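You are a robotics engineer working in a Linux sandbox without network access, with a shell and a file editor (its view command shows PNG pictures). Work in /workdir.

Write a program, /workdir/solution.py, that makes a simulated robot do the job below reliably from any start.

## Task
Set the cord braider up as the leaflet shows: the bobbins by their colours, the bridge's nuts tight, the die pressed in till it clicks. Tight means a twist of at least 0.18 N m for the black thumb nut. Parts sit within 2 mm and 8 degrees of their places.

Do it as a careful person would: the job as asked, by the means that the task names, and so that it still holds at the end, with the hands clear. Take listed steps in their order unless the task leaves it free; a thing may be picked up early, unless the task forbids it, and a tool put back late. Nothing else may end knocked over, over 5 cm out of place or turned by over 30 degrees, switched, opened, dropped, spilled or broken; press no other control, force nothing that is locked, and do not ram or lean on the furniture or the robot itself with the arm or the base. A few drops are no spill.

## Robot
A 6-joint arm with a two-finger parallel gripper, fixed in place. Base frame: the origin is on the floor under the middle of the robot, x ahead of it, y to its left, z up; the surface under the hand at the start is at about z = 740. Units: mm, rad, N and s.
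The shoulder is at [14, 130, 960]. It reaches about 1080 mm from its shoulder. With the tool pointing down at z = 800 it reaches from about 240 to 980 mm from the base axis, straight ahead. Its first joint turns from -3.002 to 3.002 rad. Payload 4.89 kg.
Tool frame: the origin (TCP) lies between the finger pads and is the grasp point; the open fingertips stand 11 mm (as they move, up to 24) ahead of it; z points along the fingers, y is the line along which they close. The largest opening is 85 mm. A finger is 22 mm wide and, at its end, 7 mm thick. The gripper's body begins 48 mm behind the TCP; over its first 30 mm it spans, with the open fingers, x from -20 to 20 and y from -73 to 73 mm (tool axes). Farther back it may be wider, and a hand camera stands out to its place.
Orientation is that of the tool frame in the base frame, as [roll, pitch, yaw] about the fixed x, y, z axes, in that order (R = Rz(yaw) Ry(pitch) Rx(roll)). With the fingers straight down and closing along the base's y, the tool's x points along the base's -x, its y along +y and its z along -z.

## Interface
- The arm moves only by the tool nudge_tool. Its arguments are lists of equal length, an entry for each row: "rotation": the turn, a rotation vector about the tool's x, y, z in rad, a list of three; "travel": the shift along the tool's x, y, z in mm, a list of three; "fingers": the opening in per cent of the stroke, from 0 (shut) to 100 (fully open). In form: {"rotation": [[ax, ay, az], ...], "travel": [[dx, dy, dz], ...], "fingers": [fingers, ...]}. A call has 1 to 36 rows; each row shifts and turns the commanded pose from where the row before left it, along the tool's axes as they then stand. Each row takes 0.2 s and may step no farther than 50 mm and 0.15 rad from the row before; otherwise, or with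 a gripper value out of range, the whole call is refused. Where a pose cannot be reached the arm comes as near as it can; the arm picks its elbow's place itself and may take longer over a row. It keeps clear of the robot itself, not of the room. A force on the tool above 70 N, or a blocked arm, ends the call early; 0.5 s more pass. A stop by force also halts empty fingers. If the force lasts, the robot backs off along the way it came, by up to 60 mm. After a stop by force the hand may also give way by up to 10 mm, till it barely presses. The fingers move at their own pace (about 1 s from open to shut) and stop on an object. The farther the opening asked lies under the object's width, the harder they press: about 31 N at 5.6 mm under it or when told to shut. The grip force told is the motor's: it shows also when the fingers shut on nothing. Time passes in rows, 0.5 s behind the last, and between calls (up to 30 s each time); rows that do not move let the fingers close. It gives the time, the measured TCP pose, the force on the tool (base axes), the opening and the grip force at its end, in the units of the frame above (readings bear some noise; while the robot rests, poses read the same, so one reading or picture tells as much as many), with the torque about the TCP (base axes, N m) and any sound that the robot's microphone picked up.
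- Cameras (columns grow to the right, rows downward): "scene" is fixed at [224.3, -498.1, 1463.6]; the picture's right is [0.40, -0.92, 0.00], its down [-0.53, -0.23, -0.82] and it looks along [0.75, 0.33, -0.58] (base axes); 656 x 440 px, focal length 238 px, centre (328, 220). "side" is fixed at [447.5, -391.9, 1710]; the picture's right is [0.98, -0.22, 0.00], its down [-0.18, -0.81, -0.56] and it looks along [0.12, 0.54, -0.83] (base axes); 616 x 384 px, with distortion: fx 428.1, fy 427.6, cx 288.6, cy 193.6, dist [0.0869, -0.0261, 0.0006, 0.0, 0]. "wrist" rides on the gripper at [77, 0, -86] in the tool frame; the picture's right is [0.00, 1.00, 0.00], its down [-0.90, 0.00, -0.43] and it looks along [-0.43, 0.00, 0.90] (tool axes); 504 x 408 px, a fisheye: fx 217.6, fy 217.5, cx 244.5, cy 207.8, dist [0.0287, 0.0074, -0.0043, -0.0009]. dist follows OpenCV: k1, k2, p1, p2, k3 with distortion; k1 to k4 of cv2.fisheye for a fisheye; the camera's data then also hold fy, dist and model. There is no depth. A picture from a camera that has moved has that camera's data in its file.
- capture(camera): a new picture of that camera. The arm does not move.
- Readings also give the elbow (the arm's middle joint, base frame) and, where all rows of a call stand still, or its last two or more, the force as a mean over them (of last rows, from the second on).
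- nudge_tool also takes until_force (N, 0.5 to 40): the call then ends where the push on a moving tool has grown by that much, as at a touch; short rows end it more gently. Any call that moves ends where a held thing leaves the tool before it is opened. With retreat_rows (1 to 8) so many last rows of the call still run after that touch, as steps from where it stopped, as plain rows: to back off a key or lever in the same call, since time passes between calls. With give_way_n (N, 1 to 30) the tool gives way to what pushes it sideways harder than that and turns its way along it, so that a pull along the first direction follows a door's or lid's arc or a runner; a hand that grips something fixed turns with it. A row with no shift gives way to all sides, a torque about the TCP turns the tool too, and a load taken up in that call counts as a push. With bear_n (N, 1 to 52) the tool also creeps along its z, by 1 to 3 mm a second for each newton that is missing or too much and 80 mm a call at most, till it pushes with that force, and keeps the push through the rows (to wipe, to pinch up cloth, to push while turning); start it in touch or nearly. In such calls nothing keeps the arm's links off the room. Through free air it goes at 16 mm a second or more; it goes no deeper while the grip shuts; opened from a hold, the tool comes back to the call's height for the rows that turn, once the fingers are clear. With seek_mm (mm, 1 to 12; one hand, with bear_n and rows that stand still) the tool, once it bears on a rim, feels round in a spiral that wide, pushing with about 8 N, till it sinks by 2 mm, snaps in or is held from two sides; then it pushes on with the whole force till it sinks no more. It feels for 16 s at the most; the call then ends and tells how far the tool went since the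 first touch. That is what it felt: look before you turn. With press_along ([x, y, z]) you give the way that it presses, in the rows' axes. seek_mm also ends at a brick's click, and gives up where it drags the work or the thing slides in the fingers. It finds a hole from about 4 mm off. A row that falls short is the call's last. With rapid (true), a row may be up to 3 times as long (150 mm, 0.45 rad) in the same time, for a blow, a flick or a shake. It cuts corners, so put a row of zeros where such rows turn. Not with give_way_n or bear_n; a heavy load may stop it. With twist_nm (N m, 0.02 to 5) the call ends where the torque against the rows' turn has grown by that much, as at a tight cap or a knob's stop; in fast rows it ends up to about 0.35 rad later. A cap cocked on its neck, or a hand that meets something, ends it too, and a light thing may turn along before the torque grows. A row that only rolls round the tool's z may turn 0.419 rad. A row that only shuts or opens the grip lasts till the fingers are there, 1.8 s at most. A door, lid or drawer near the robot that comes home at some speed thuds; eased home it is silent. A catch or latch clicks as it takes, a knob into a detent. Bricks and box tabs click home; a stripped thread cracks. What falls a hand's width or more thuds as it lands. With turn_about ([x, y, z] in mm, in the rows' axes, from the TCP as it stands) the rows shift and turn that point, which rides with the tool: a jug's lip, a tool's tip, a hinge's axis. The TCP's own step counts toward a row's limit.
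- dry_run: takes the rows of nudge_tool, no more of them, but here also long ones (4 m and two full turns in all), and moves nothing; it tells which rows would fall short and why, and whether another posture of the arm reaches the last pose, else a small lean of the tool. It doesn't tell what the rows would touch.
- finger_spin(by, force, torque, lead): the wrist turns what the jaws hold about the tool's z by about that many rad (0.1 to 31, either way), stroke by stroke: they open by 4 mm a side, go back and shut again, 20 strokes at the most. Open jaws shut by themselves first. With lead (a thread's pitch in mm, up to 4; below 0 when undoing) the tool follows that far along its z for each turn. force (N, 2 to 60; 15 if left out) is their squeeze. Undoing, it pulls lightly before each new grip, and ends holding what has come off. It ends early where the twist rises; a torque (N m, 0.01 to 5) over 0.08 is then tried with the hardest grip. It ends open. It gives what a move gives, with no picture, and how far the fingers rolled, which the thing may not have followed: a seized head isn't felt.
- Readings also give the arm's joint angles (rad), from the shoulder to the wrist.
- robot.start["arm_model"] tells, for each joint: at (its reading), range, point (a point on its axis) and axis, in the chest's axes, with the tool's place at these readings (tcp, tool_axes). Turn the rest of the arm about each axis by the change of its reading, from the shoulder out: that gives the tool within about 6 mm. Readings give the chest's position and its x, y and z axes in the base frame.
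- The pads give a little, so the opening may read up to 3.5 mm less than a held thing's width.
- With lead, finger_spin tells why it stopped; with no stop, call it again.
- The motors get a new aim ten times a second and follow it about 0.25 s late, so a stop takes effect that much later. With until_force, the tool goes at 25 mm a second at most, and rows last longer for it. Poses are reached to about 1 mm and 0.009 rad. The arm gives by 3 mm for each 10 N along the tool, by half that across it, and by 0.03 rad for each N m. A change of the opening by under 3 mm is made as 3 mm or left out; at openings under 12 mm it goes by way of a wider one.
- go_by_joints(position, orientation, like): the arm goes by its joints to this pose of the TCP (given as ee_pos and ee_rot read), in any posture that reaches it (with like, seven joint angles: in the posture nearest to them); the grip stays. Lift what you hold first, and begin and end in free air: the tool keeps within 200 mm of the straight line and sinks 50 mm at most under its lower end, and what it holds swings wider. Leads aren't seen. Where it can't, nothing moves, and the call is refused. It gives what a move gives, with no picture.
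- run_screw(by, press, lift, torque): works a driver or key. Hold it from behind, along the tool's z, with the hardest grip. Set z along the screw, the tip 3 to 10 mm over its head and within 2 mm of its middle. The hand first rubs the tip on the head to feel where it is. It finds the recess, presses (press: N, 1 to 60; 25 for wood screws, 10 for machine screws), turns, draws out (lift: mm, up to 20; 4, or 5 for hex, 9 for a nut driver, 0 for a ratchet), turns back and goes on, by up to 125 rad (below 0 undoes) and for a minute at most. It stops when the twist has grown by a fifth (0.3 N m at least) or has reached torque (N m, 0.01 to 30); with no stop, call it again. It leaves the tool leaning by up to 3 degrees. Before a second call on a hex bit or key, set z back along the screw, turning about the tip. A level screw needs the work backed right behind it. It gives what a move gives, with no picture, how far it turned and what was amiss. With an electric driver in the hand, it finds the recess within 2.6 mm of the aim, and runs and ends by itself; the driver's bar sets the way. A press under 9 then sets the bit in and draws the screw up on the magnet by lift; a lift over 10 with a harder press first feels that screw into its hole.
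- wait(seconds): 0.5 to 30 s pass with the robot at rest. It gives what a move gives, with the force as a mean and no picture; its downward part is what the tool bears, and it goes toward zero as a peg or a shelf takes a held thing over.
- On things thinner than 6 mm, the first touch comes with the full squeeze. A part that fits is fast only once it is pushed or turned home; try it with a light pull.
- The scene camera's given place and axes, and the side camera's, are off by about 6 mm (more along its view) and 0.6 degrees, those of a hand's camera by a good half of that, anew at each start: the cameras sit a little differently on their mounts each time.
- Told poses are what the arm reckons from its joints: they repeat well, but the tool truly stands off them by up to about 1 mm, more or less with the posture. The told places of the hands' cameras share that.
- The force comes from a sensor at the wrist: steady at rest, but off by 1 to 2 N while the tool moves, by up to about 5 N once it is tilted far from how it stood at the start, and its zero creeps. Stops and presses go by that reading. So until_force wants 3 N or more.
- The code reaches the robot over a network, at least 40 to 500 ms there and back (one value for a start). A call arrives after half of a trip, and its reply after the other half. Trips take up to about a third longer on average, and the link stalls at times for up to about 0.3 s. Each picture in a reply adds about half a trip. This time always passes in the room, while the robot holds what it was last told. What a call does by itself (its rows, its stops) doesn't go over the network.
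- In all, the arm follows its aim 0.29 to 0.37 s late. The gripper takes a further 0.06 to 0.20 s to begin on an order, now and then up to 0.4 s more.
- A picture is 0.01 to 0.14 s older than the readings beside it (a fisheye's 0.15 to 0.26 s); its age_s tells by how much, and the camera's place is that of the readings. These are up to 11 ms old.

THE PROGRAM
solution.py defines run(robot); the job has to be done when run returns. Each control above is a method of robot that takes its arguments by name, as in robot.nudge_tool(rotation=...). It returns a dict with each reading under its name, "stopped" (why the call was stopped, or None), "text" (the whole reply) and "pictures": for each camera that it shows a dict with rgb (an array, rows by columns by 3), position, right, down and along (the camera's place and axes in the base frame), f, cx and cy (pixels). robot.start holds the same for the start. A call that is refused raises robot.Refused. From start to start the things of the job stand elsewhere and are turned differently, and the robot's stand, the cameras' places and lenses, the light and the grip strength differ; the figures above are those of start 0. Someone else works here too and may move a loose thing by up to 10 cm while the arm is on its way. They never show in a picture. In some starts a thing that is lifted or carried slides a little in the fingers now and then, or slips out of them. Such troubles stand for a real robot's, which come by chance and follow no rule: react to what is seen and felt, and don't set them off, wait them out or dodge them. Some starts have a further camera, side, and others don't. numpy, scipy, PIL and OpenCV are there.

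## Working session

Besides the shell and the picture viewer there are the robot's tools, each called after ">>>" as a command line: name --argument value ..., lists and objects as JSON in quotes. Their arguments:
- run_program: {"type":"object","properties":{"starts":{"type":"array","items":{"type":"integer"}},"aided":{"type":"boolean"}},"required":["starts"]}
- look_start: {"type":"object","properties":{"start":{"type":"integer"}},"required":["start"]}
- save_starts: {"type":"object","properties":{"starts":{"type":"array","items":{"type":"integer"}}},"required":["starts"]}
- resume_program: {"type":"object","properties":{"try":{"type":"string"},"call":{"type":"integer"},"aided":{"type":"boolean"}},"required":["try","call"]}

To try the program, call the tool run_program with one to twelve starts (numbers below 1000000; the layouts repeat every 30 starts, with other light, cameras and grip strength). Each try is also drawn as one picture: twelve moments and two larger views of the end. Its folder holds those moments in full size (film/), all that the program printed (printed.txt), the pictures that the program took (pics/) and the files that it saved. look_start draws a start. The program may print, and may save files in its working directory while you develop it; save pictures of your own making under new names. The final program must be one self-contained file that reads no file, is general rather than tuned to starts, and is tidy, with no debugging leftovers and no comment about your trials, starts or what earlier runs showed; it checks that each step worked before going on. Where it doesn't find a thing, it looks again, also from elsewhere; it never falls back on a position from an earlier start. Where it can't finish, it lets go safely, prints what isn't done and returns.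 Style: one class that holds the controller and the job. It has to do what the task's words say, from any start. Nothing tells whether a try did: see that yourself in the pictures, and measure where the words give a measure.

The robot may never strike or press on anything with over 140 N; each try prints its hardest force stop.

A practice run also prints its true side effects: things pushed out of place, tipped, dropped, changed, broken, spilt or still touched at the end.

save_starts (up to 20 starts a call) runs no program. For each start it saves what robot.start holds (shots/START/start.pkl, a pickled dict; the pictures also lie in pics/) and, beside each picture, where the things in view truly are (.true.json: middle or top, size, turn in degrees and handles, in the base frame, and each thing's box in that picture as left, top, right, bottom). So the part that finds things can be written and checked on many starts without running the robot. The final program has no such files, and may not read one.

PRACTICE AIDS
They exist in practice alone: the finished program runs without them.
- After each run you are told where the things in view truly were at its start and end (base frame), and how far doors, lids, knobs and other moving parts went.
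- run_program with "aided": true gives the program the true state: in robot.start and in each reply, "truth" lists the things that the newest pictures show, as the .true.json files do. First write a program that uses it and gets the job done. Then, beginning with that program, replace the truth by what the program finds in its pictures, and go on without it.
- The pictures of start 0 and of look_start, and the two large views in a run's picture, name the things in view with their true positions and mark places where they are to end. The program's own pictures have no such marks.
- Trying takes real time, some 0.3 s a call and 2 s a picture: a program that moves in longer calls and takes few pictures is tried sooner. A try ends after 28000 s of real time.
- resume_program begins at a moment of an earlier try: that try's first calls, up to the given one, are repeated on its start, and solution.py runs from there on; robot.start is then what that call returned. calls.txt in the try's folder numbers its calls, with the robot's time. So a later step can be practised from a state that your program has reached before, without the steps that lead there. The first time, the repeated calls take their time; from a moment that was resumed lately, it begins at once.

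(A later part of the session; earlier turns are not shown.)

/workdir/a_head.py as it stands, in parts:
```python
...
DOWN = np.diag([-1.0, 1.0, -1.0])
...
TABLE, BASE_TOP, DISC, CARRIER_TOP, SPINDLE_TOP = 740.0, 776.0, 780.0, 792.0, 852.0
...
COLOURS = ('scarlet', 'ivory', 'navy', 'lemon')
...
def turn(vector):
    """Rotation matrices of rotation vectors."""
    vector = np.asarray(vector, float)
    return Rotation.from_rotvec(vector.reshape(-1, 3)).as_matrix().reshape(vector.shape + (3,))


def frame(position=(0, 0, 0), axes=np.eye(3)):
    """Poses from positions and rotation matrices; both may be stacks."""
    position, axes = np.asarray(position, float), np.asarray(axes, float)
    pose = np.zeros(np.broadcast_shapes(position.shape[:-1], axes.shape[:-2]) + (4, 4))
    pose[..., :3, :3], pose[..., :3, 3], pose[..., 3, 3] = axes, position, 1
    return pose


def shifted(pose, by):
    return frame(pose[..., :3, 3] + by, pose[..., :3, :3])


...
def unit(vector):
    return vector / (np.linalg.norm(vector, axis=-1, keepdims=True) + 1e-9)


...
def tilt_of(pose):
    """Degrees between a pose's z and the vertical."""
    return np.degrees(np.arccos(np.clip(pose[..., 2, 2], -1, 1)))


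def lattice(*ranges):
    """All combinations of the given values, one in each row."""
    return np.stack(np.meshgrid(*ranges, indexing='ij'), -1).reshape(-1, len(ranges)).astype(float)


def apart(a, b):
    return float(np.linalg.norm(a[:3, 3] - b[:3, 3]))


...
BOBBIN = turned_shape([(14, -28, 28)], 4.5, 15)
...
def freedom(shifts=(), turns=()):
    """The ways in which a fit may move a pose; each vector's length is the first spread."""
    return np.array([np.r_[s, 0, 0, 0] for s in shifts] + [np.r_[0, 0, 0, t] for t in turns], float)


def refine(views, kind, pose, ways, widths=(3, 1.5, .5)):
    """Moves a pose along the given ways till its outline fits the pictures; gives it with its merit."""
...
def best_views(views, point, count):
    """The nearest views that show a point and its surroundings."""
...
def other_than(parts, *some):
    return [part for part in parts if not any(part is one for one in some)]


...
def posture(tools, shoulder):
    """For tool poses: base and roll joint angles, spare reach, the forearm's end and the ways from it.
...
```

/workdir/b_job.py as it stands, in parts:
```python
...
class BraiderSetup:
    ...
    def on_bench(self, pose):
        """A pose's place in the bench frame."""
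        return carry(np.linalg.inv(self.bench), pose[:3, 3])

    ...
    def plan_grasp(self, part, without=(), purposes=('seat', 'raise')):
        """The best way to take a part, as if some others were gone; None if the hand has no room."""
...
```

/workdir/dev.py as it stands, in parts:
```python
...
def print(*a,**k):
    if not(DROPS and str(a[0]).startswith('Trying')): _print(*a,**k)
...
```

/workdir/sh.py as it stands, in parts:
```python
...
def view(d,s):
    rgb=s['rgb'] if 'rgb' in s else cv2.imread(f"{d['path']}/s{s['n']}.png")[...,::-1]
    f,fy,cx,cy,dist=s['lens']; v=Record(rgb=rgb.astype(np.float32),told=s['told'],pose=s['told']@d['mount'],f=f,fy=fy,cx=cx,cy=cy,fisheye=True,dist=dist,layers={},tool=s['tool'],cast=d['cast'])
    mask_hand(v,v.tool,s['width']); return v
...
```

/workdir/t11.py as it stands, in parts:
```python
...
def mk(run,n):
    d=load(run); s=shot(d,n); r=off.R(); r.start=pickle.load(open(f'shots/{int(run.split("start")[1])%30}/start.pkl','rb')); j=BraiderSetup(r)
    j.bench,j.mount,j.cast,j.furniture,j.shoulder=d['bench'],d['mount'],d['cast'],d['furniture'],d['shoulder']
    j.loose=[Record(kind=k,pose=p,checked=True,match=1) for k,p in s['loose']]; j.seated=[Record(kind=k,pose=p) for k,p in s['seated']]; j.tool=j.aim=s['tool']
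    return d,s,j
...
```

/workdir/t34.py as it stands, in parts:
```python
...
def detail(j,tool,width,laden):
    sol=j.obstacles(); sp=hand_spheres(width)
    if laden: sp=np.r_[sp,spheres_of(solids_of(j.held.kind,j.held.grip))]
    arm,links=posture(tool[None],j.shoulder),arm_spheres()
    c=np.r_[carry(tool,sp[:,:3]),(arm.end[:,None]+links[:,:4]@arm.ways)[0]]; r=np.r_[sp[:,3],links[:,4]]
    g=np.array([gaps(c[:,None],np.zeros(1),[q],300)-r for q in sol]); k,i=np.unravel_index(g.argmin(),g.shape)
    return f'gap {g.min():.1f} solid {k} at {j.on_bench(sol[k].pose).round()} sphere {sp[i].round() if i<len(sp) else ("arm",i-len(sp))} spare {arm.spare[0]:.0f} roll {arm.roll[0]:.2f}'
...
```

```bash
cd /workdir; cat t37.py t34.py t11.py off.py res.py mk.sh dev.py lg.sh; ls runs | tail -30
```

```text
from t11 import *
from t34 import detail
import time
for run,n,lo in (('043_start152',180,141),('043_start152',217,196),('022_start28',172,145),('022_start28',209,190)):
    d,s,j=mk(run,n); j.views=[view(d,q) for q in d['shots'] if lo<=q['n']<=n and 'tour' not in q['tag'] and q['tag'].endswith(('look_round','take_stock'))]
    part=max([p for p in j.loose if p.kind=='navy'] or [None],key=lambda p:p and apart(p.pose,frame(j.shoulder)))
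    if part is None: print(run,n,'none'); continue
    tr=[t for q in d['shots'] if q['n']>=lo for t in q['truth'] if t['name']=='navy bobbin' and np.hypot(t['centre'][0]-60,t['centre'][1])>1080][0]['centre']
    views=best_views(j.views,part.pose[:3,3],4); standing=frame(np.r_[part.pose[:2,3],TABLE-BOBBIN.low]); e0=part.pose[:3,3]-tr
    part.pose=refine(views,part.kind,standing,freedom([6*X,6*Y]),(6,3,1.5,.5))[0]; print(run,n,len(j.views),len(views),e0,part.pose[:3,3]-tr)
    gs=[j.plan_grasp(o,purposes=['prod']) for o in other_than(j.loose,part) if o.kind in COLOURS and tilt_of(o.pose)<10]; print([g is not None for g in gs])
    g=next(filter(None,gs)); j.held=Record(kind=g.part.kind,width=30,grip=g.grip,tilt=0); j.loose=other_than(j.loose,g.part); j.aim=j.tool=shifted(g.tool,50*Z)
    t=time.time(); P=j.plan_topple(part)
    if P is None: print('no plan'); continue
    for p in P[[0,1,-2,-1]]: print('  ',j.on_bench(p).round(),tilt_of(p).round(),detail(j,p,30,True))
    path,_=j.route(P[0],41); print(len(path),time.time()-t)
from t11 import *
import core
def detail(j,tool,width,laden):
    sol=j.obstacles(); sp=hand_spheres(width)
    if laden: sp=np.r_[sp,spheres_of(solids_of(j.held.kind,j.held.grip))]
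    arm,links=posture(tool[None],j.shoulder),arm_spheres()
    c=np.r_[carry(tool,sp[:,:3]),(arm.end[:,None]+links[:,:4]@arm.ways)[0]]; r=np.r_[sp[:,3],links[:,4]]
    g=np.array([gaps(c[:,None],np.zeros(1),[q],300)-r for q in sol]); k,i=np.unravel_index(g.argmin(),g.shape)
    return f'gap {g.min():.1f} solid {k} at {j.on_bench(sol[k].pose).round()} sphere {sp[i].round() if i<len(sp) else ("arm",i-len(sp))} spare {arm.spare[0]:.0f} roll {arm.roll[0]:.2f}'
if __name__=='__main__':
    d,s,j=mk('042_start148',53); j.held=Record(kind='scarlet',grip=s['held'][1],width=30,tilt=0)
    place=j.plan_spot(); goal=shifted(place,25*Z)@np.linalg.inv(j.held.grip); path,split=j.route(goal,41)
    for p in [j.aim,*path]: print(p[:3,3].round(),j.on_bench(p).round(),tilt_of(p).round(),detail(j,p,30,True))
    print()
    d,s,j=mk('042_start145',106); j.opening=41; j.seated.append(Record(kind='ivory',pose=j.bench@frame((68.4,-28.3,820))))
    part=min([p for p in j.loose if p.kind=='navy'],key=lambda p:apart(p.pose,j.tool)); g=j.plan_grasp(part); path,split=j.route(backed(g.tool,65),41)
    for p in [j.aim,*path]: print(p[:3,3].round(),j.on_bench(p).round(),tilt_of(p).round(),detail(j,p,41,False))
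from sh import *
import off
def mk(run,n):
    d=load(run); s=shot(d,n); r=off.R(); r.start=pickle.load(open(f'shots/{int(run.split("start")[1])%30}/start.pkl','rb')); j=BraiderSetup(r)
    j.bench,j.mount,j.cast,j.furniture,j.shoulder=d['bench'],d['mount'],d['cast'],d['furniture'],d['shoulder']
    j.loose=[Record(kind=k,pose=p,checked=True,match=1) for k,p in s['loose']]; j.seated=[Record(kind=k,pose=p) for k,p in s['seated']]; j.tool=j.aim=s['tool']
    return d,s,j
if __name__=='__main__':
  for n,pos in ((110,(1040.7,364.7,803.2)),(165,(1028.7,356.5,815.8)),(192,(1028.7,358.5,844.3)),(218,(1031.9,359.9,830.6)),(245,(1028.1,352.1,834.7)),(272,(1041.9,378.1,822.3)),(300,None)):
    d,s,j=mk('020_start28',n)
    for p in (s['tool'][:3,3],pos):
        if p is None: continue
        t=frame(p,s['tool'][:3,:3]); a=posture(t[None],j.shoulder); sol=j.obstacles()
        g=np.array([[gaps(a.centres[:,i:i+1],a.radii[i:i+1],[q],200)[0] for q in sol] for i in range(len(a.radii))])
        i,k=np.unravel_index(g.argmin(),g.shape)
        print(n,'spare',a.spare,'min',g.min().round(1),'sphere',i,carry(np.linalg.inv(j.bench),a.centres[0,i]),'solid',k,j.on_bench(sol[k].pose), 'end',carry(np.linalg.inv(j.bench),a.centres[0,8]),'elbow',carry(np.linalg.inv(j.bench),a.centres[0,-1]))
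from core import *
import pickle, cal, vis, time, sys
np.set_printoptions(suppress=True,precision=2,linewidth=200)
C2=pickle.load(open('calib2.pkl','rb'))
KIND={'scarlet bobbin':'scarlet','ivory bobbin':'ivory','navy bobbin':'navy','lemon bobbin':'lemon','black thumb nut':'nut','braiding die':'die','die bridge':'bridge'}
class R: pass
def job(s):
    r=R(); r.start=pickle.load(open(f'shots/{s}/start.pkl','rb')); j=BraiderSetup(r)
    d=pickle.load(open(cal.surveys()[s],'rb')); disc,j.mount=C2[s]; j.bench=shifted(disc,-Z*disc[2,3]); vs=[]
    for c in d['views']:
        v=make_view(c); v.pose=v.told@j.mount; v.tool=frame(c['ee_pos'],Rotation.from_euler('xyz',c['ee_rot']).as_matrix()); mask_hand(v,v.tool,85); vs.append(v)
    j.views=[vs[i] for i in (3,2,1,0,4,5,6,7)]; j.take_cast(); j.tour=lambda st:[]
    j.truth=[(KIND.get(t['name'],t['name']),np.array(t['centre']),t['tilt'],t['yaw']) for t in d['truth']]
    return j
def loc(j,p): return carry(np.linalg.inv(j.bench),p)
# usage: res.py RUN CALL [last kind to fit] -> solution.py that resumes with that run's knowledge
import sys,pickle,subprocess,numpy as np,cv2,base64,zlib
subprocess.run('./mk.sh',shell=True)
R_,n=sys.argv[1],int(sys.argv[2]); upto=int(sys.argv[3]) if len(sys.argv)>3 else 12
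from sh import *
d=load(R_); s=[s for s in d['shots'] if s['n']<=n][-1]
first=[q for q in d['shots'] if 'find_braider' in q['tag']]; s1=max(d['shots'],key=lambda q:len(q['loose']))
fv=[shaded(view(d,q),spheres_of(solids_of_parts([Record(kind=k,pose=p) for k,p in s1['loose']]))) for q in first]
fv=[{**vars(v),'layers':{},'rgb':v.rgb.astype(np.uint8),'clear':v.clear.astype(np.uint8)} for v in fv]
blob=base64.b64encode(zlib.compress(pickle.dumps(fv))).decode()
pat=[l for l in open(d['path']+'/log.txt') if 'read_leaflet ->' in l][0].split('(')[1].split(')')[0].split(', ')
L=lambda a:f'np.array({a.tolist()})'
open('solution.py','a').write(f'''
def run(robot):
    import zlib,base64
    j=Dev(_Spy(robot)); j.bench,j.mount,j.cast={L(d['bench'])},{L(d['mount'])},{L(d['cast'])}
    j.furniture={{{', '.join(f"'{k}':{L(v)}" for k,v in d['furniture'].items())}}}
    j.first_views=[Record(**dict(v,rgb=v['rgb'].astype(np.float32),clear=v['clear'].astype(np.float32))) for v in pickle.loads(zlib.decompress(base64.b64decode("{blob}")))]
    j.opening=OPEN if j.width>80 else round(j.width)
    steps=j.steps({pat})
    done=[{', '.join(L(p) for k,p in s['seated'])}]
    j.seated=[Record(kind=k,pose=p,seat=p,match=1) for k,p in steps if any(apart(p,q)<3 for q in done)]
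    try:
        j.recover(); j.look_round(); j.work_through(steps[:{upto}])
        print('done')
    except Exception: print(traceback.format_exc()[-600:]); j.robot.log(traceback.format_exc())
    j.dump(); print('calls',j.robot.n,'time',j.robot.t)
''')
#!/bin/bash
cd /workdir; cat a_head.py b_job.py > core.py
if [ "$1" = final ]; then cp core.py solution.py; else cat core.py dev.py > solution.py; fi
python -m py_compile solution.py


# ======== development logging only
import pickle, time as _time, traceback
np.set_printoptions(suppress=True, precision=2, linewidth=220)
_KIND={'scarlet bobbin':'scarlet','ivory bobbin':'ivory','navy bobbin':'navy','lemon bobbin':'lemon','black thumb nut':'nut','braiding die':'die','die bridge':'bridge'}
class _Spy:
    def __init__(self, robot):
        self._r=robot; self.start=robot.start; self.Refused=robot.Refused; self.n=0; self.t=0; self.truth=robot.start.get('truth'); self.f=open('log.txt','w')
    def log(self,*a):
        print(f'[{self.n} {self.t:.0f}s]',*a,file=self.f,flush=True)
    def __getattr__(self,name):
        fn=getattr(self._r,name)
        def call(**k):
            self.n+=1
            if self.n>CAP: raise KeyError('cap')
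            try: r=fn(**k)
            except self.Refused as e:
                self.log('   REFUSED',name,e); raise
            self.t=r.get('time_s',self.t)
            if r.get('truth'): self.truth=r['truth']
            o={a:b for a,b in k.items() if a not in('rotation','travel','fingers')}
            if name not in('capture','wait') or r.get('heard'):
                self.log('     .',name[:6],len(k.get('travel',[])),k.get('fingers',[''])[0] if 'fingers' in k else '',o or '','pos',np.array(r['ee_pos']),'F',np.array(r['contact_force']),'Tz',r['ft_torque'][2],'w',r['gripper_width'],'g',r['grip_force'],'q6',r['joint angles'][-1],r.get('stopped') or '',('HEARD '+str(r['heard'])) if r.get('heard') else '', {a:r[a] for a in ('fingers rolled','strokes') if a in r} or '')
            return r
        return call
def _short(j,x):
    if isinstance(x,np.ndarray) and x.shape==(4,4):
        return f'{carry(np.linalg.inv(j.bench),x[:3,3]).round(1) if j.bench is not None else x[:3,3]}T{tilt_of(x):.0f}'
    if isinstance(x,Record):
        return '{'+' '.join(f'{a}={_short(j,b)}' for a,b in vars(x).items() if a in('kind','pose','tool','width','tilt','lift','seats'))+'}'
    if isinstance(x,(tuple,list)): return '('+', '.join(_short(j,y) for y in x[:8])+')'
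    if isinstance(x,float): return f'{x:.2f}'
    if isinstance(x,np.ndarray): return str(x.round(2)) if x.size<10 else f'arr{x.shape}'
    return str(x)
DROPS=0 #dict(scarlet=1,ivory=1,navy=1,lemon=1,bridge=2,nut=3,die=2)
SEED=0
CAP=750
class Dev(BraiderSetup):
    def follow(self,path,**o):
        if not hasattr(self,'rng'): self.rng=np.random.default_rng(int(abs(self.tool[:3,3].sum()*10))+SEED); self.dropped={}
        if DROPS and self.held and not o and len(path)>6 and self.stack[-1:]==['hover'] and self.dropped.get(self.held.kind,0)<DROPS.get(self.held.kind,0) and self.rng.random()<(.6 if self.held.kind in COLOURS else 1):
            kind=self.held.kind; self.dropped[kind]=self.dropped.get(kind,0)+1; k=int(self.rng.integers(1,len(path))); path=path[:k+3][:36]
            poses=np.concatenate([self.aim[None],path]); st=np.linalg.inv(poses[:-1])@poses[1:]; k=min(k,len(path)-1)
            self.robot.log('   INJECT drop',kind,'row',k,'of',len(path),_short(self,path[k]))
            self.note(self.robot.nudge_tool(rotation=Rotation.from_matrix(st[:,:3,:3]).as_rotvec().tolist(),travel=st[:,:3,3].tolist(),fingers=[0.]*k+[(self.held.width+11)/.86]*(len(path)-k)))
            self.opening=self.held.width+11; self.held=None; self.aim=self.tool; raise RuntimeError('injected '+kind)
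        return super().follow(path,**o)
    def route(self,goal,opening):
        c=_time.process_time(); path,split=super().route(goal,opening); w=self.held.width if self.held else self.opening; w2=self.held.width if self.held else opening
        P=np.concatenate([self.aim[None],path]); sol=self.obstacles()
        g=np.r_[self.room(P[:split+1],w,sol,bool(self.held),999),self.room(P[split+1:],w2,sol,bool(self.held),999) if split<len(path) else []]; e=posture(P,self.shoulder).ease
        if g.min()<3 or e.min()<0 or _time.process_time()-c>3: self.robot.log('     ROUTE gaps',g.round().astype(int),'ease %.1f %.1f %.1f'%(e[0],e.min(),e[-1]),'cpu%.0f'%(_time.process_time()-c))
        return path,split
    def fit(self,kind,seat):
        try: return self._fit(kind,seat)
        except RuntimeError as e:
            if not DROPS: raise
            self.robot.log('   GAVEUP',kind); print('GAVEUP',kind); self.dump()
            if kind=='bridge': raise
            self.recover(); self.loose=[p for p in self.loose if p.kind!=kind or self.missing(kind)<0]; self.seated.append(Record(kind=kind,pose=seat,seat=seat,match=1))
    def sees(self,part):
        kind,pose=part.kind,part.pose; r=super().sees(part); v=self.unhidden([self.last],pose[:3,3],[part]); q=pose if r is None else r
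        self.robot.log('     sees',kind,r is not None,f'{support(v,kind,q):.2f}',q[:3,3]-pose[:3,3],self.tr(kind,q)); return r
    def review(self):
        if DROPS: return
        n=len(self.seated); seated=list(self.seated); k=len(self.shots); self.recent=[]; super().review()
        self.robot.log('  review',n,len(self.seated),[f'{p.kind}{support(self.unhidden(self.recent[:3],p.pose[:3,3],[p]),p.kind,p.pose):.2f}' for p in seated])
    def __init__(self,robot):
        self.shots=[]; self.stack=[]; super().__init__(robot)
    def tr(self,kind,pose):
        c=[t for t in (self.robot.truth or []) if _KIND.get(t['name'])==kind]
        if not c: return ''
        t=min(c,key=lambda t:np.linalg.norm(np.array(t['centre'])-pose[:3,3]))
        return f"ERR{pose[:3,3]-np.array(t['centre'])} T{tilt_of(pose):.0f}/{t['tilt']}"
    def look(self):
        v=self.last=super().look(); self.recent=getattr(self,'recent',[])[-8:]+[v]
        cv2.imwrite(f's{self.robot.n}.png',v.rgb.astype(np.uint8)[...,::-1])
        self.shots.append(dict(n=self.robot.n,tag='/'.join(self.stack),told=v.told,tool=v.tool,width=self.width,lens=(v.f,v.fy,v.cx,v.cy,v.dist),truth=self.robot.truth,
            held=self.held and (self.held.kind,self.held.grip.copy()),loose=[(p.kind,p.pose.copy()) for p in self.loose],seated=[(p.kind,p.pose.copy()) for p in self.seated]))
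        return v
    def dump(self):
        pickle.dump(dict(shots=self.shots,bench=self.bench,mount=self.mount,cast=self.cast,furniture=self.furniture,shoulder=self.shoulder),open('shots.pkl','wb'))
def _wrap(name):
    base=getattr(BraiderSetup,name)
    def f(self,*a,**k):
        self.stack.append(name); self.dbg=None; c=_time.process_time(); ind=' '*len(self.stack)
        if name in('fit','set_down','make_way','take_off'): self.robot.log(ind+'>>',name,_short(self,a))
        try:
            r=base(self,*a,**k); x=''
            if name=='check_grip' and self.held: x=self.tr(self.held.kind,self.tool@self.held.grip)
            if name=='inspect': x=_short(self,a[0])+self.tr(a[0].kind,a[0].pose)
            if name=='plan_grasp' and r: x=self.tr(r.part.kind,r.part.pose)
            if name=='is_seated': x=self.tr(a[0],a[1])
            if name=='take_stock': x=f'N={len(self.loose)+len(self.seated)}'+' '.join(f'\n      {_short(self,p)} {getattr(p,"match",0):.2f} {self.tr(p.kind,p.pose)}' for p in self.loose)
            self.robot.log(ind+name,'->',_short(self,r),x,'' if self.dbg is None or name=='read_leaflet' else 'dbg '+_short(self,tuple(d if getattr(d,'shape',0)!=(4,4) else np.r_[d[:3,3],np.degrees(Rotation.from_matrix(d[:3,:3]).as_rotvec())] for d in self.dbg)),f'cpu{_time.process_time()-c:.0f}')
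            self.dbg=None
            if name=='fit': self.dump()
            return r
        except RuntimeError as e:
            self.robot.log(ind+name,'RAISED',e,_short(self,self.dbg) if self.dbg is not None else ''); self.dbg=None; raise
        finally: self.stack.pop()
    setattr(Dev,'_fit' if name=='fit' else name,f)
for _n in 'find_braider read_leaflet take_stock look_round inspect pick plan_grasp plan_slide plan_spot check_grip lower set_down hover feel_in tighten press_home recover fit make_way take_off topple plan_topple lay_over turn_bridge'.split():
    if hasattr(BraiderSetup,_n): _wrap(_n)
_print=print
def print(*a,**k):
    if not(DROPS and str(a[0]).startswith('Trying')): _print(*a,**k)
def run(robot):
    j=Dev(_Spy(robot))
    try: j.run()
    except Exception: print(traceback.format_exc()[-900:]); j.robot.log(traceback.format_exc())
    j.dump(); print('calls',j.robot.n,'time',j.robot.t)
#!/bin/bash
# short digest of a run's logs
for f in /workdir/runs/$1*/log.txt; do echo "== $f $(tail -1 $f | cut -d' ' -f1,2)"; grep -E 'RAISED|INJECT|REFUSED|Error|limit|blocked|>> (set_down|make_way)|review|feel_in' $f | grep -v -E '^\S+ \S+ +(fit) RAISED' | cut -c1-${2:-150}; done
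039_start140
039_start141
040_start47
041_start27
041_start4
041_start8
042_start142
042_start143
042_start144
042_start145
042_start146
042_start147
042_start148
042_start149
042_start158
042_start159
042_start167
042_start178
043_start145
043_start148
043_start150
043_start151
043_start152
043_start153
043_start154
043_start155
043_start156
043_start157
043_start160
043_start161
```

```bash
cd /workdir; ./mk.sh; cat > t38.py <<'E'
from t11 import *
from t34 import detail
import time
for run,n,lo in (('043_start152',180,141),('022_start28',172,145)):
    d,s,j=mk(run,n); j.views=[view(d,q) for q in d['shots'] if lo<=q['n']<=n and 'tour' not in q['tag'] and q['tag'].endswith(('look_round','take_stock'))]
    part=max([p for p in j.loose if p.kind=='navy'] or [None],key=lambda p:p and apart(p.pose,frame(j.shoulder)))
    views=best_views(j.views,part.pose[:3,3],4); standing=frame(np.r_[part.pose[:2,3],TABLE-BOBBIN.low])
    part.pose=refine(views,part.kind,standing,freedom([6*X,6*Y]),(6,3,1.5,.5))[0]
    print(run,part.pose[:3,3],j.on_bench(part.pose),j.shoulder,apart(part.pose,frame(j.shoulder)),j.bench[:3,3],{k:j.on_bench(v) for k,v in j.furniture.items()})
    gs=[j.plan_grasp(o,purposes=['prod']) for o in other_than(j.loose,part) if o.kind in COLOURS and tilt_of(o.pose)<10]
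    g=next(filter(None,gs)); j.held=Record(kind=g.part.kind,width=30,grip=g.grip,tilt=0); j.loose=other_than(j.loose,g.part); j.aim=j.tool=shifted(g.tool,50*Z)
    self=j
    toward = unit((self.shoulder - part.pose[:3, 3]) * (1, 1, 0))
    overlaps, pitches, yaws, rolls = lattice((14, 11, 8, 5), np.radians(np.arange(10, 60, 3)),
                                             np.radians(np.arange(-30, 31, 5)), np.radians((-90,0,90))).T
    axes = (turn(np.outer(math.atan2(-toward[1], -toward[0]) + yaws, Z)) @ turn(np.outer(pitches - math.pi / 2, Y))
            @ DOWN @ turn(np.outer(rolls, Z)))
    ahead = axes[:, :, 2]
    rims = axes @ self.held.grip[:3, 3] + BOBBIN.high * ahead + BOBBIN.radius * unit(ahead * ahead[:, 2:] - Z)
    foot = part.pose[:3, 3] + BOBBIN.radius * toward + BOBBIN.low * Z
    tops = (BOBBIN.high - BOBBIN.low) * Z - np.outer(overlaps, toward)
    arcs = [foot + tops @ turn(np.cross(Z, toward) * angle).T for angle in np.radians(np.arange(0, 43, 3))]
    paths = frame(np.array([arcs[0] + 12 * Z, *arcs, arcs[-1] + 30 * (Z + toward)]) - rims, axes)
    print(g.grip)
    a=posture(paths[1],j.shoulder); print('best spare',a.spare.max(),(a.spare>0).sum())
    jj=j.loose; j.loose=other_than(j.loose,part)
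    for i in np.argsort(-a.spare)[:400:12]:
        print(overlaps[i],np.degrees([pitches[i],yaws[i],rolls[i]]),'|',detail(j,paths[1,i],30,True),'|',detail(j,paths[-2,i],30,True))
E
OMP_NUM_THREADS=1 python t38.py 2>&1 | cut -c1-260
```

```text
043_start152 [1038.05 -523.84  768.  ] [286.23 239.05 768.  ] [ 59.9  -0.1 960. ] 1126.0328212779568 [ 666.63 -490.44    0.  ] {'bobbin_board': array([ -2.18, 240.1 , 744.  ]), 'bridge_board': array([   0.28, -220.03,  744.  ]), 'leaflet': array([242.7 ,  -2.3
[[ 0.34  0.94  0.    0.  ]
 [ 0.94 -0.34  0.    0.  ]
 [-0.   -0.   -1.   39.38]
 [ 0.    0.    0.    1.  ]]
best spare 34.37763831491884 1293
5.0 [25.  0.  0.] | gap -41.7 solid 50 at [-68.  28. 820.] sphere ('arm', np.int64(17)) spare 34 roll -0.07 | gap -61.8 solid 50 at [-68.  28. 820.] sphere ('arm', np.int64(16)) spare 72 roll -0.07
5.0 [28.  0. 90.] | gap -31.4 solid 11 at [  0. 120. 815.] sphere ('arm', np.int64(5)) spare 33 roll 1.49 | gap -47.2 solid 50 at [-68.  28. 820.] sphere ('arm', np.int64(15)) spare 71 roll 1.49
5.0 [ 22.  -5. -90.] | gap -55.9 solid 50 at [-68.  28. 820.] sphere ('arm', np.int64(17)) spare 32 roll -1.59 | gap -71.8 solid 50 at [-68.  28. 820.] sphere ('arm', np.int64(16)) spare 69 roll -1.59
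5.0 [25. 10.  0.] | gap -41.0 solid 11 at [  0. 120. 815.] sphere ('arm', np.int64(3)) spare 31 roll -0.17 | gap -54.6 solid 24 at [-68. -28. 816.] sphere ('arm', np.int64(16)) spare 69 roll -0.18
5.0 [ 22.  10. -90.] | gap -50.8 solid 24 at [-68. -28. 816.] sphere ('arm', np.int64(18)) spare 31 roll -1.73 | gap -56.3 solid 24 at [-68. -28. 816.] sphere ('arm', np.int64(17)) spare 68 roll -1.73
5.0 [28. 10.  0.] | gap -44.9 solid 11 at [  0. 120. 815.] sphere ('arm', np.int64(3)) spare 30 roll -0.19 | gap -45.0 solid 24 at [-68. -28. 816.] sphere ('arm', np.int64(16)) spare 68 roll -0.20
8.0 [28.  5.  0.] | gap -36.8 solid 11 at [  0. 120. 815.] sphere ('arm', np.int64(3)) spare 30 roll -0.13 | gap -36.0 solid 24 at [-68. -28. 816.] sphere ('arm', np.int64(16)) spare 69 roll -0.14
8.0 [19.  5. 90.] | gap -46.9 solid 52 at [-28.  68. 820.] sphere ('arm', np.int64(6)) spare 29 roll 1.48 | gap -48.9 solid 24 at [-68. -28. 816.] sphere ('arm', np.int64(16)) spare 67 roll 1.47
5.0 [ 16.  -5. -90.] | gap -66.3 solid 50 at [-68.  28. 820.] sphere ('arm', np.int64(18)) spare 28 roll -1.58 | gap -69.9 solid 50 at [-68.  28. 820.] sphere ('arm', np.int64(16)) spare 64 roll -1.59
11.0 [ 22.   0. -90.] | gap -53.2 solid 50 at [-68.  28. 820.] sphere ('arm', np.int64(17)) spare 28 roll -1.63 | gap -61.0 solid 50 at [-68.  28. 820.] sphere ('arm', np.int64(16)) spare 67 roll -1.64
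11.0 [ 25.   5. -90.] | gap -39.9 solid 52 at [-28.  68. 820.] sphere ('arm', np.int64(6)) spare 28 roll -1.69 | gap -42.5 solid 24 at [-68. -28. 816.] sphere ('arm', np.int64(16)) spare 67 roll -1.70
8.0 [31.  5. 90.] | gap -31.9 solid 11 at [  0. 120. 815.] sphere ('arm', np.int64(5)) spare 28 roll 1.43 | gap -23.6 solid 50 at [-68.  28. 820.] sphere ('arm', np.int64(15)) spare 66 roll 1.42
5.0 [ 34.   0. -90.] | gap -35.6 solid 12 at [  0. 120. 898.] sphere ('arm', np.int64(5)) spare 27 roll -1.66 | gap -20.3 solid 50 at [-68.  28. 820.] sphere ('arm', np.int64(15)) spare 65 roll -1.66
11.0 [ 28.   5. -90.] | gap -36.9 solid 11 at [  0. 120. 815.] sphere ('arm', np.int64(3)) spare 27 roll -1.70 | gap -33.6 solid 24 at [-68. -28. 816.] sphere ('arm', np.int64(16)) spare 67 roll -1.71
11.0 [ 25.  -5. -90.] | gap -52.1 solid 52 at [-28.  68. 820.] sphere ('arm', np.int64(16)) spare 27 roll -1.59 | gap -58.8 solid 50 at [-68.  28. 820.] sphere ('arm', np.int64(16)) spare 66 roll -1.59
8.0 [19. 10.  0.] | gap -61.1 solid 24 at [-68. -28. 816.] sphere ('arm', np.int64(18)) spare 26 roll -0.14 | gap -56.6 solid 24 at [-68. -28. 816.] sphere ('arm', np.int64(17)) spare 64 roll -0.14
5.0 [ 22.  15. -90.] | gap -45.4 solid 24 at [-68. -28. 816.] sphere ('arm', np.int64(18)) spare 26 roll -1.78 | gap -50.7 solid 52 at [-28.  68. 820.] sphere ('arm', np.int64(3)) spare 63 roll -1.78
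8.0 [ 25. -10. -90.] | gap -58.4 solid 20 at [-28.  68. 816.] sphere ('arm', np.int64(16)) spare 25 roll -1.54 | gap -62.7 solid 52 at [-28.  68. 820.] sphere ('arm', np.int64(15)) spare 64 roll -1.54
5.0 [ 31. -10. -90.] | gap -28.0 solid 52 at [-28.  68. 820.] sphere ('arm', np.int64(15)) spare 25 roll -1.54 | gap -46.1 solid 20 at [-28.  68. 816.] sphere ('arm', np.int64(15)) spare 63 roll -1.54
11.0 [ 19.  -5. -90.] | gap -65.1 solid 50 at [-68.  28. 820.] sphere ('arm', np.int64(18)) spare 25 roll -1.59 | gap -70.0 solid 50 at [-68.  28. 820.] sphere ('arm', np.int64(16)) spare 64 roll -1.59
11.0 [31.  0.  0.] | gap -40.7 solid 11 at [  0. 120. 815.] sphere ('arm', np.int64(5)) spare 25 roll -0.08 | gap -30.1 solid 50 at [-68.  28. 820.] sphere ('arm', np.int64(15)) spare 65 roll -0.09
8.0 [ 28. -10.   0.] | gap -42.4 solid 52 at [-28.  68. 820.] sphere ('arm', np.int64(15)) spare 24 roll 0.03 | gap -58.0 solid 52 at [-28.  68. 820.] sphere ('arm', np.int64(15)) spare 63 roll 0.03
8.0 [34.  0.  0.] | gap -38.1 solid 12 at [  0. 120. 898.] sphere ('arm', np.int64(5)) spare 24 roll -0.09 | gap -17.4 solid 50 at [-68.  28. 820.] sphere ('arm', np.int64(15)) spare 63 roll -0.09
8.0 [ 34.   5. -90.] | gap -32.1 solid 12 at [  0. 120. 898.] sphere ('arm', np.int64(5)) spare 24 roll -1.72 | gap -19.1 solid 12 at [  0. 120. 898.] sphere ('arm', np.int64(2)) spare 63 roll -1.73
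8.0 [25. 15. 90.] | gap -42.2 solid 51 at [ 28. -68. 820.] sphere ('arm', np.int64(15)) spare 24 roll 1.34 | gap -45.5 solid 26 at [-28. -68. 816.] sphere ('arm', np.int64(15)) spare 62 roll 1.33
14.0 [22. -5. 90.] | gap -56.4 solid 52 at [-28.  68. 820.] sphere ('arm', np.int64(16)) spare 23 roll 1.55 | gap -67.0 solid 50 at [-68.  28. 820.] sphere ('arm', np.int64(16)) spare 64 roll 1.55
11.0 [31. -5. 90.] | gap -41.0 solid 11 at [  0. 120. 815.] sphere ('arm', np.int64(6)) spare 23 roll 1.55 | gap -36.6 solid 52 at [-28.  68. 820.] sphere ('arm', np.int64(15)) spare 63 roll 1.54
11.0 [ 16.  -5. -90.] | gap -67.1 solid 50 at [-68.  28. 820.] sphere ('arm', np.int64(18)) spare 22 roll -1.58 | gap -70.6 solid 50 at [-68.  28. 820.] sphere ('arm', np.int64(16)) spare 61 roll -1.59
5.0 [37.  0.  0.] | gap -39.0 solid 12 at [  0. 120. 898.] sphere ('arm', np.int64(5)) spare 22 roll -0.09 | gap -13.5 solid 44 at [275.  -2. 852.] sphere [-11. -22.  23.   0.] spare 61 roll -0.10
11.0 [ 22. -10. -90.] | gap -70.9 solid 52 at [-28.  68. 820.] sphere ('arm', np.int64(16)) spare 22 roll -1.54 | gap -62.8 solid 52 at [-28.  68. 820.] sphere ('arm', np.int64(15)) spare 61 roll -1.55
5.0 [13. 10. 90.] | gap -63.5 solid 6 at [  0.   0. 760.] sphere ('arm', np.int64(15)) spare 22 roll 1.47 | gap -75.7 solid 6 at [  0.   0. 760.] sphere ('arm', np.int64(15)) spare 58 roll 1.47
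14.0 [ 31.   0. -90.] | gap -43.2 solid 11 at [  0. 120. 815.] sphere ('arm', np.int64(5)) spare 22 roll -1.65 | gap -27.2 solid 50 at [-68.  28. 820.] sphere ('arm', np.int64(15)) spare 63 roll -1.66
11.0 [ 28. -10.  90.] | gap -42.0 solid 20 at [-28.  68. 816.] sphere ('arm', np.int64(16)) spare 21 roll 1.60 | gap -56.2 solid 20 at [-28.  68. 816.] sphere ('arm', np.int64(15)) spare 61 roll 1.60
14.0 [16.  0.  0.] | gap -66.6 solid 50 at [-68.  28. 820.] sphere ('arm', np.int64(18)) spare 21 roll -0.05 | gap -59.5 solid 50 at [-68.  28. 820.] sphere ('arm', np.int64(16)) spare 61 roll -0.05
022_start28 [1081.78  451.81  768.  ] [264.01 276.66 768.  ] [ 59.9   0.1 960. ] 1133.6454011119847 [817.57 175.35   0.  ] {'bobbin_board': array([ -2.01, 239.95, 744.  ]), 'bridge_board': array([   0.1 , -220.15,  744.  ]), 'leaflet': array([ 245.17, -124.34,
[[-1.   -0.   -0.   -0.  ]
 [ 0.    1.    0.    0.  ]
 [-0.   -0.   -1.   39.38]
 [ 0.    0.    0.    1.  ]]
best spare 26.61826579792637 981
5.0 [ 25.   0. -90.] | gap -39.9 solid 50 at [-68.  28. 820.] sphere ('arm', np.int64(17)) spare 27 roll -1.64 | gap -55.0 solid 50 at [-68.  28. 820.] sphere ('arm', np.int64(16)) spare 64 roll -1.64
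5.0 [ 28.   0. -90.] | gap -26.3 solid 11 at [  0. 120. 815.] sphere ('arm', np.int64(5)) spare 25 roll -1.65 | gap -44.6 solid 50 at [-68.  28. 820.] sphere ('arm', np.int64(16)) spare 63 roll -1.65
5.0 [22. -5.  0.] | gap -54.9 solid 50 at [-68.  28. 820.] sphere ('arm', np.int64(17)) spare 25 roll -0.02 | gap -71.0 solid 50 at [-68.  28. 820.] sphere ('arm', np.int64(16)) spare 61 roll -0.02
5.0 [25. 10. 90.] | gap -41.2 solid 11 at [  0. 120. 815.] sphere ('arm', np.int64(3)) spare 24 roll 1.40 | gap -51.1 solid 24 at [-68. -28. 816.] sphere ('arm', np.int64(17)) spare 61 roll 1.39
5.0 [ 22.  10. -90.] | gap -48.1 solid 24 at [-68. -28. 816.] sphere ('arm', np.int64(18)) spare 23 roll -1.73 | gap -56.5 solid 24 at [-68. -28. 816.] sphere ('arm', np.int64(17)) spare 60 roll -1.73
5.0 [ 28.  10. -90.] | gap -45.6 solid 11 at [  0. 120. 815.] sphere ('arm', np.int64(3)) spare 23 roll -1.76 | gap -36.1 solid 52 at [-28.  68. 820.] sphere ('arm', np.int64(5)) spare 60 roll -1.77
8.0 [28.  5.  0.] | gap -31.0 solid 11 at [  0. 120. 815.] sphere ('arm', np.int64(3)) spare 22 roll -0.13 | gap -34.2 solid 52 at [-28.  68. 820.] sphere ('arm', np.int64(6)) spare 61 roll -0.14
8.0 [19.  5.  0.] | gap -48.1 solid 24 at [-68. -28. 816.] sphere ('arm', np.int64(19)) spare 22 roll -0.09 | gap -57.7 solid 24 at [-68. -28. 816.] sphere ('arm', np.int64(17)) spare 59 roll -0.10
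5.0 [ 25. -10.   0.] | gap -58.8 solid 20 at [-28.  68. 816.] sphere ('arm', np.int64(16)) spare 21 roll 0.03 | gap -61.7 solid 52 at [-28.  68. 820.] sphere ('arm', np.int64(15)) spare 58 roll 0.03
11.0 [22.  0.  0.] | gap -50.9 solid 50 at [-68.  28. 820.] sphere ('arm', np.int64(18)) spare 21 roll -0.06 | gap -53.8 solid 50 at [-68.  28. 820.] sphere ('arm', np.int64(16)) spare 60 roll -0.06
11.0 [25.  5.  0.] | gap -38.7 solid 52 at [-28.  68. 820.] sphere ('arm', np.int64(6)) spare 20 roll -0.12 | gap -45.8 solid 24 at [-68. -28. 816.] sphere ('arm', np.int64(17)) spare 60 roll -0.12
5.0 [ 28. -10. -90.] | gap -43.3 solid 52 at [-28.  68. 820.] sphere ('arm', np.int64(15)) spare 20 roll -1.54 | gap -59.9 solid 52 at [-28.  68. 820.] sphere ('arm', np.int64(15)) spare 57 roll -1.54
11.0 [28.  0.  0.] | gap -31.7 solid 11 at [  0. 120. 815.] sphere ('arm', np.int64(5)) spare 19 roll -0.08 | gap -40.4 solid 50 at [-68.  28. 820.] sphere ('arm', np.int64(16)) spare 59 roll -0.08
11.0 [ 28.   5. -90.] | gap -31.6 solid 11 at [  0. 120. 815.] sphere ('arm', np.int64(3)) spare 19 roll -1.70 | gap -32.9 solid 52 at [-28.  68. 820.] sphere ('arm', np.int64(6)) spare 59 roll -1.71
5.0 [13.  0.  0.] | gap -63.8 solid 6 at [  0.   0. 760.] sphere ('arm', np.int64(15)) spare 19 roll -0.04 | gap -76.0 solid 6 at [  0.   0. 760.] sphere ('arm', np.int64(15)) spare 54 roll -0.04
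5.0 [16. 10. 90.] | gap -56.2 solid 24 at [-68. -28. 816.] sphere ('arm', np.int64(19)) spare 18 roll 1.45 | gap -58.4 solid 6 at [  0.   0. 760.] sphere ('arm', np.int64(15)) spare 55 roll 1.45
5.0 [ 22.  15. -90.] | gap -43.7 solid 51 at [ 28. -68. 820.] sphere ('arm', np.int64(15)) spare 18 roll -1.78 | gap -50.8 solid 52 at [-28.  68. 820.] sphere ('arm', np.int64(3)) spare 55 roll -1.78
8.0 [ 25. -10.  90.] | gap -59.0 solid 20 at [-28.  68. 816.] sphere ('arm', np.int64(16)) spare 18 roll 1.60 | gap -64.0 solid 52 at [-28.  68. 820.] sphere ('arm', np.int64(15)) spare 56 roll 1.60
11.0 [25. 10.  0.] | gap -46.5 solid 11 at [  0. 120. 815.] sphere ('arm', np.int64(3)) spare 18 roll -0.17 | gap -47.4 solid 24 at [-68. -28. 816.] sphere ('arm', np.int64(17)) spare 57 roll -0.18
11.0 [ 19.  -5. -90.] | gap -67.7 solid 50 at [-68.  28. 820.] sphere ('arm', np.int64(18)) spare 17 roll -1.59 | gap -68.0 solid 50 at [-68.  28. 820.] sphere ('arm', np.int64(16)) spare 56 roll -1.59
14.0 [22.  5. 90.] | gap -40.7 solid 24 at [-68. -28. 816.] sphere ('arm', np.int64(19)) spare 17 roll 1.46 | gap -54.1 solid 24 at [-68. -28. 816.] sphere ('arm', np.int64(17)) spare 57 roll 1.46
11.0 [ 31.   5. -90.] | gap -35.0 solid 11 at [  0. 120. 815.] sphere ('arm', np.int64(5)) spare 17 roll -1.71 | gap -19.1 solid 20 at [-28.  68. 816.] sphere ('arm', np.int64(6)) spare 57 roll -1.72
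8.0 [34.  0. 90.] | gap -32.3 solid 11 at [  0. 120. 815.] sphere ('arm', np.int64(5)) spare 16 roll 1.48 | gap -13.7 solid 52 at [-28.  68. 820.] sphere ('arm', np.int64(15)) spare 56 roll 1.48
8.0 [34.  5.  0.] | gap -33.5 solid 12 at [  0. 120. 898.] sphere ('arm', np.int64(5)) spare 16 roll -0.15 | gap -14.6 solid 12 at [  0. 120. 898.] sphere ('arm', np.int64(2)) spare 55 roll -0.16
11.0 [16.  5.  0.] | gap -50.3 solid 24 at [-68. -28. 816.] sphere ('arm', np.int64(19)) spare 16 roll -0.08 | gap -58.6 solid 24 at [-68. -28. 816.] sphere ('arm', np.int64(17)) spare 54 roll -0.08
14.0 [ 22.  -5. -90.] | gap -56.1 solid 52 at [-28.  68. 820.] sphere ('arm', np.int64(16)) spare 16 roll -1.59 | gap -64.5 solid 50 at [-68.  28. 820.] sphere ('arm', np.int64(16)) spare 56 roll -1.59
11.0 [31. -5.  0.] | gap -35.9 solid 11 at [  0. 120. 815.] sphere ('arm', np.int64(6)) spare 15 roll -0.02 | gap -36.6 solid 52 at [-28.  68. 820.] sphere ('arm', np.int64(15)) spare 55 roll -0.03
11.0 [16. -5.  0.] | gap -72.3 solid 50 at [-68.  28. 820.] sphere ('arm', np.int64(18)) spare 15 roll -0.01 | gap -68.6 solid 50 at [-68.  28. 820.] sphere ('arm', np.int64(16)) spare 53 roll -0.01
5.0 [ 37.   0. -90.] | gap -33.0 solid 12 at [  0. 120. 898.] sphere ('arm', np.int64(5)) spare 15 roll -1.66 | gap -2.9 solid 52 at [-28.  68. 820.] sphere ('arm', np.int64(15)) spare 53 roll -1.67
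5.0 [ 25. -15.  90.] | gap -51.8 solid 52 at [-28.  68. 820.] sphere ('arm', np.int64(16)) spare 14 roll 1.65 | gap -56.8 solid 52 at [-28.  68. 820.] sphere ('arm', np.int64(15)) spare 51 roll 1.65
5.0 [ 13.  10. -90.] | gap -63.2 solid 6 at [  0.   0. 760.] sphere ('arm', np.int64(15)) spare 14 roll -1.67 | gap -75.5 solid 6 at [  0.   0. 760.] sphere ('arm', np.int64(15)) spare 50 roll -1.67
8.0 [34. 10. 90.] | gap -39.2 solid 11 at [  0. 120. 815.] sphere ('arm', np.int64(4)) spare 14 roll 1.35 | gap -21.8 solid 12 at [  0. 120. 898.] sphere ('arm', np.int64(2)) spare 53 roll 1.35
5.0 [ 28. -15.  90.] | gap -48.6 solid 11 at [  0. 120. 815.] sphere ('arm', np.int64(15)) spare 14 roll 1.66 | gap -57.9 solid 52 at [-28.  68. 820.] sphere ('arm', np.int64(15)) spare 51 roll 1.66
14.0 [28. 10.  0.] | gap -48.8 solid 11 at [  0. 120. 815.] sphere ('arm', np.int64(3)) spare 14 roll -0.19 | gap -32.9 solid 20 at [-28.  68. 816.] sphere ('arm', np.int64(5)) spare 54 roll -0.19
```

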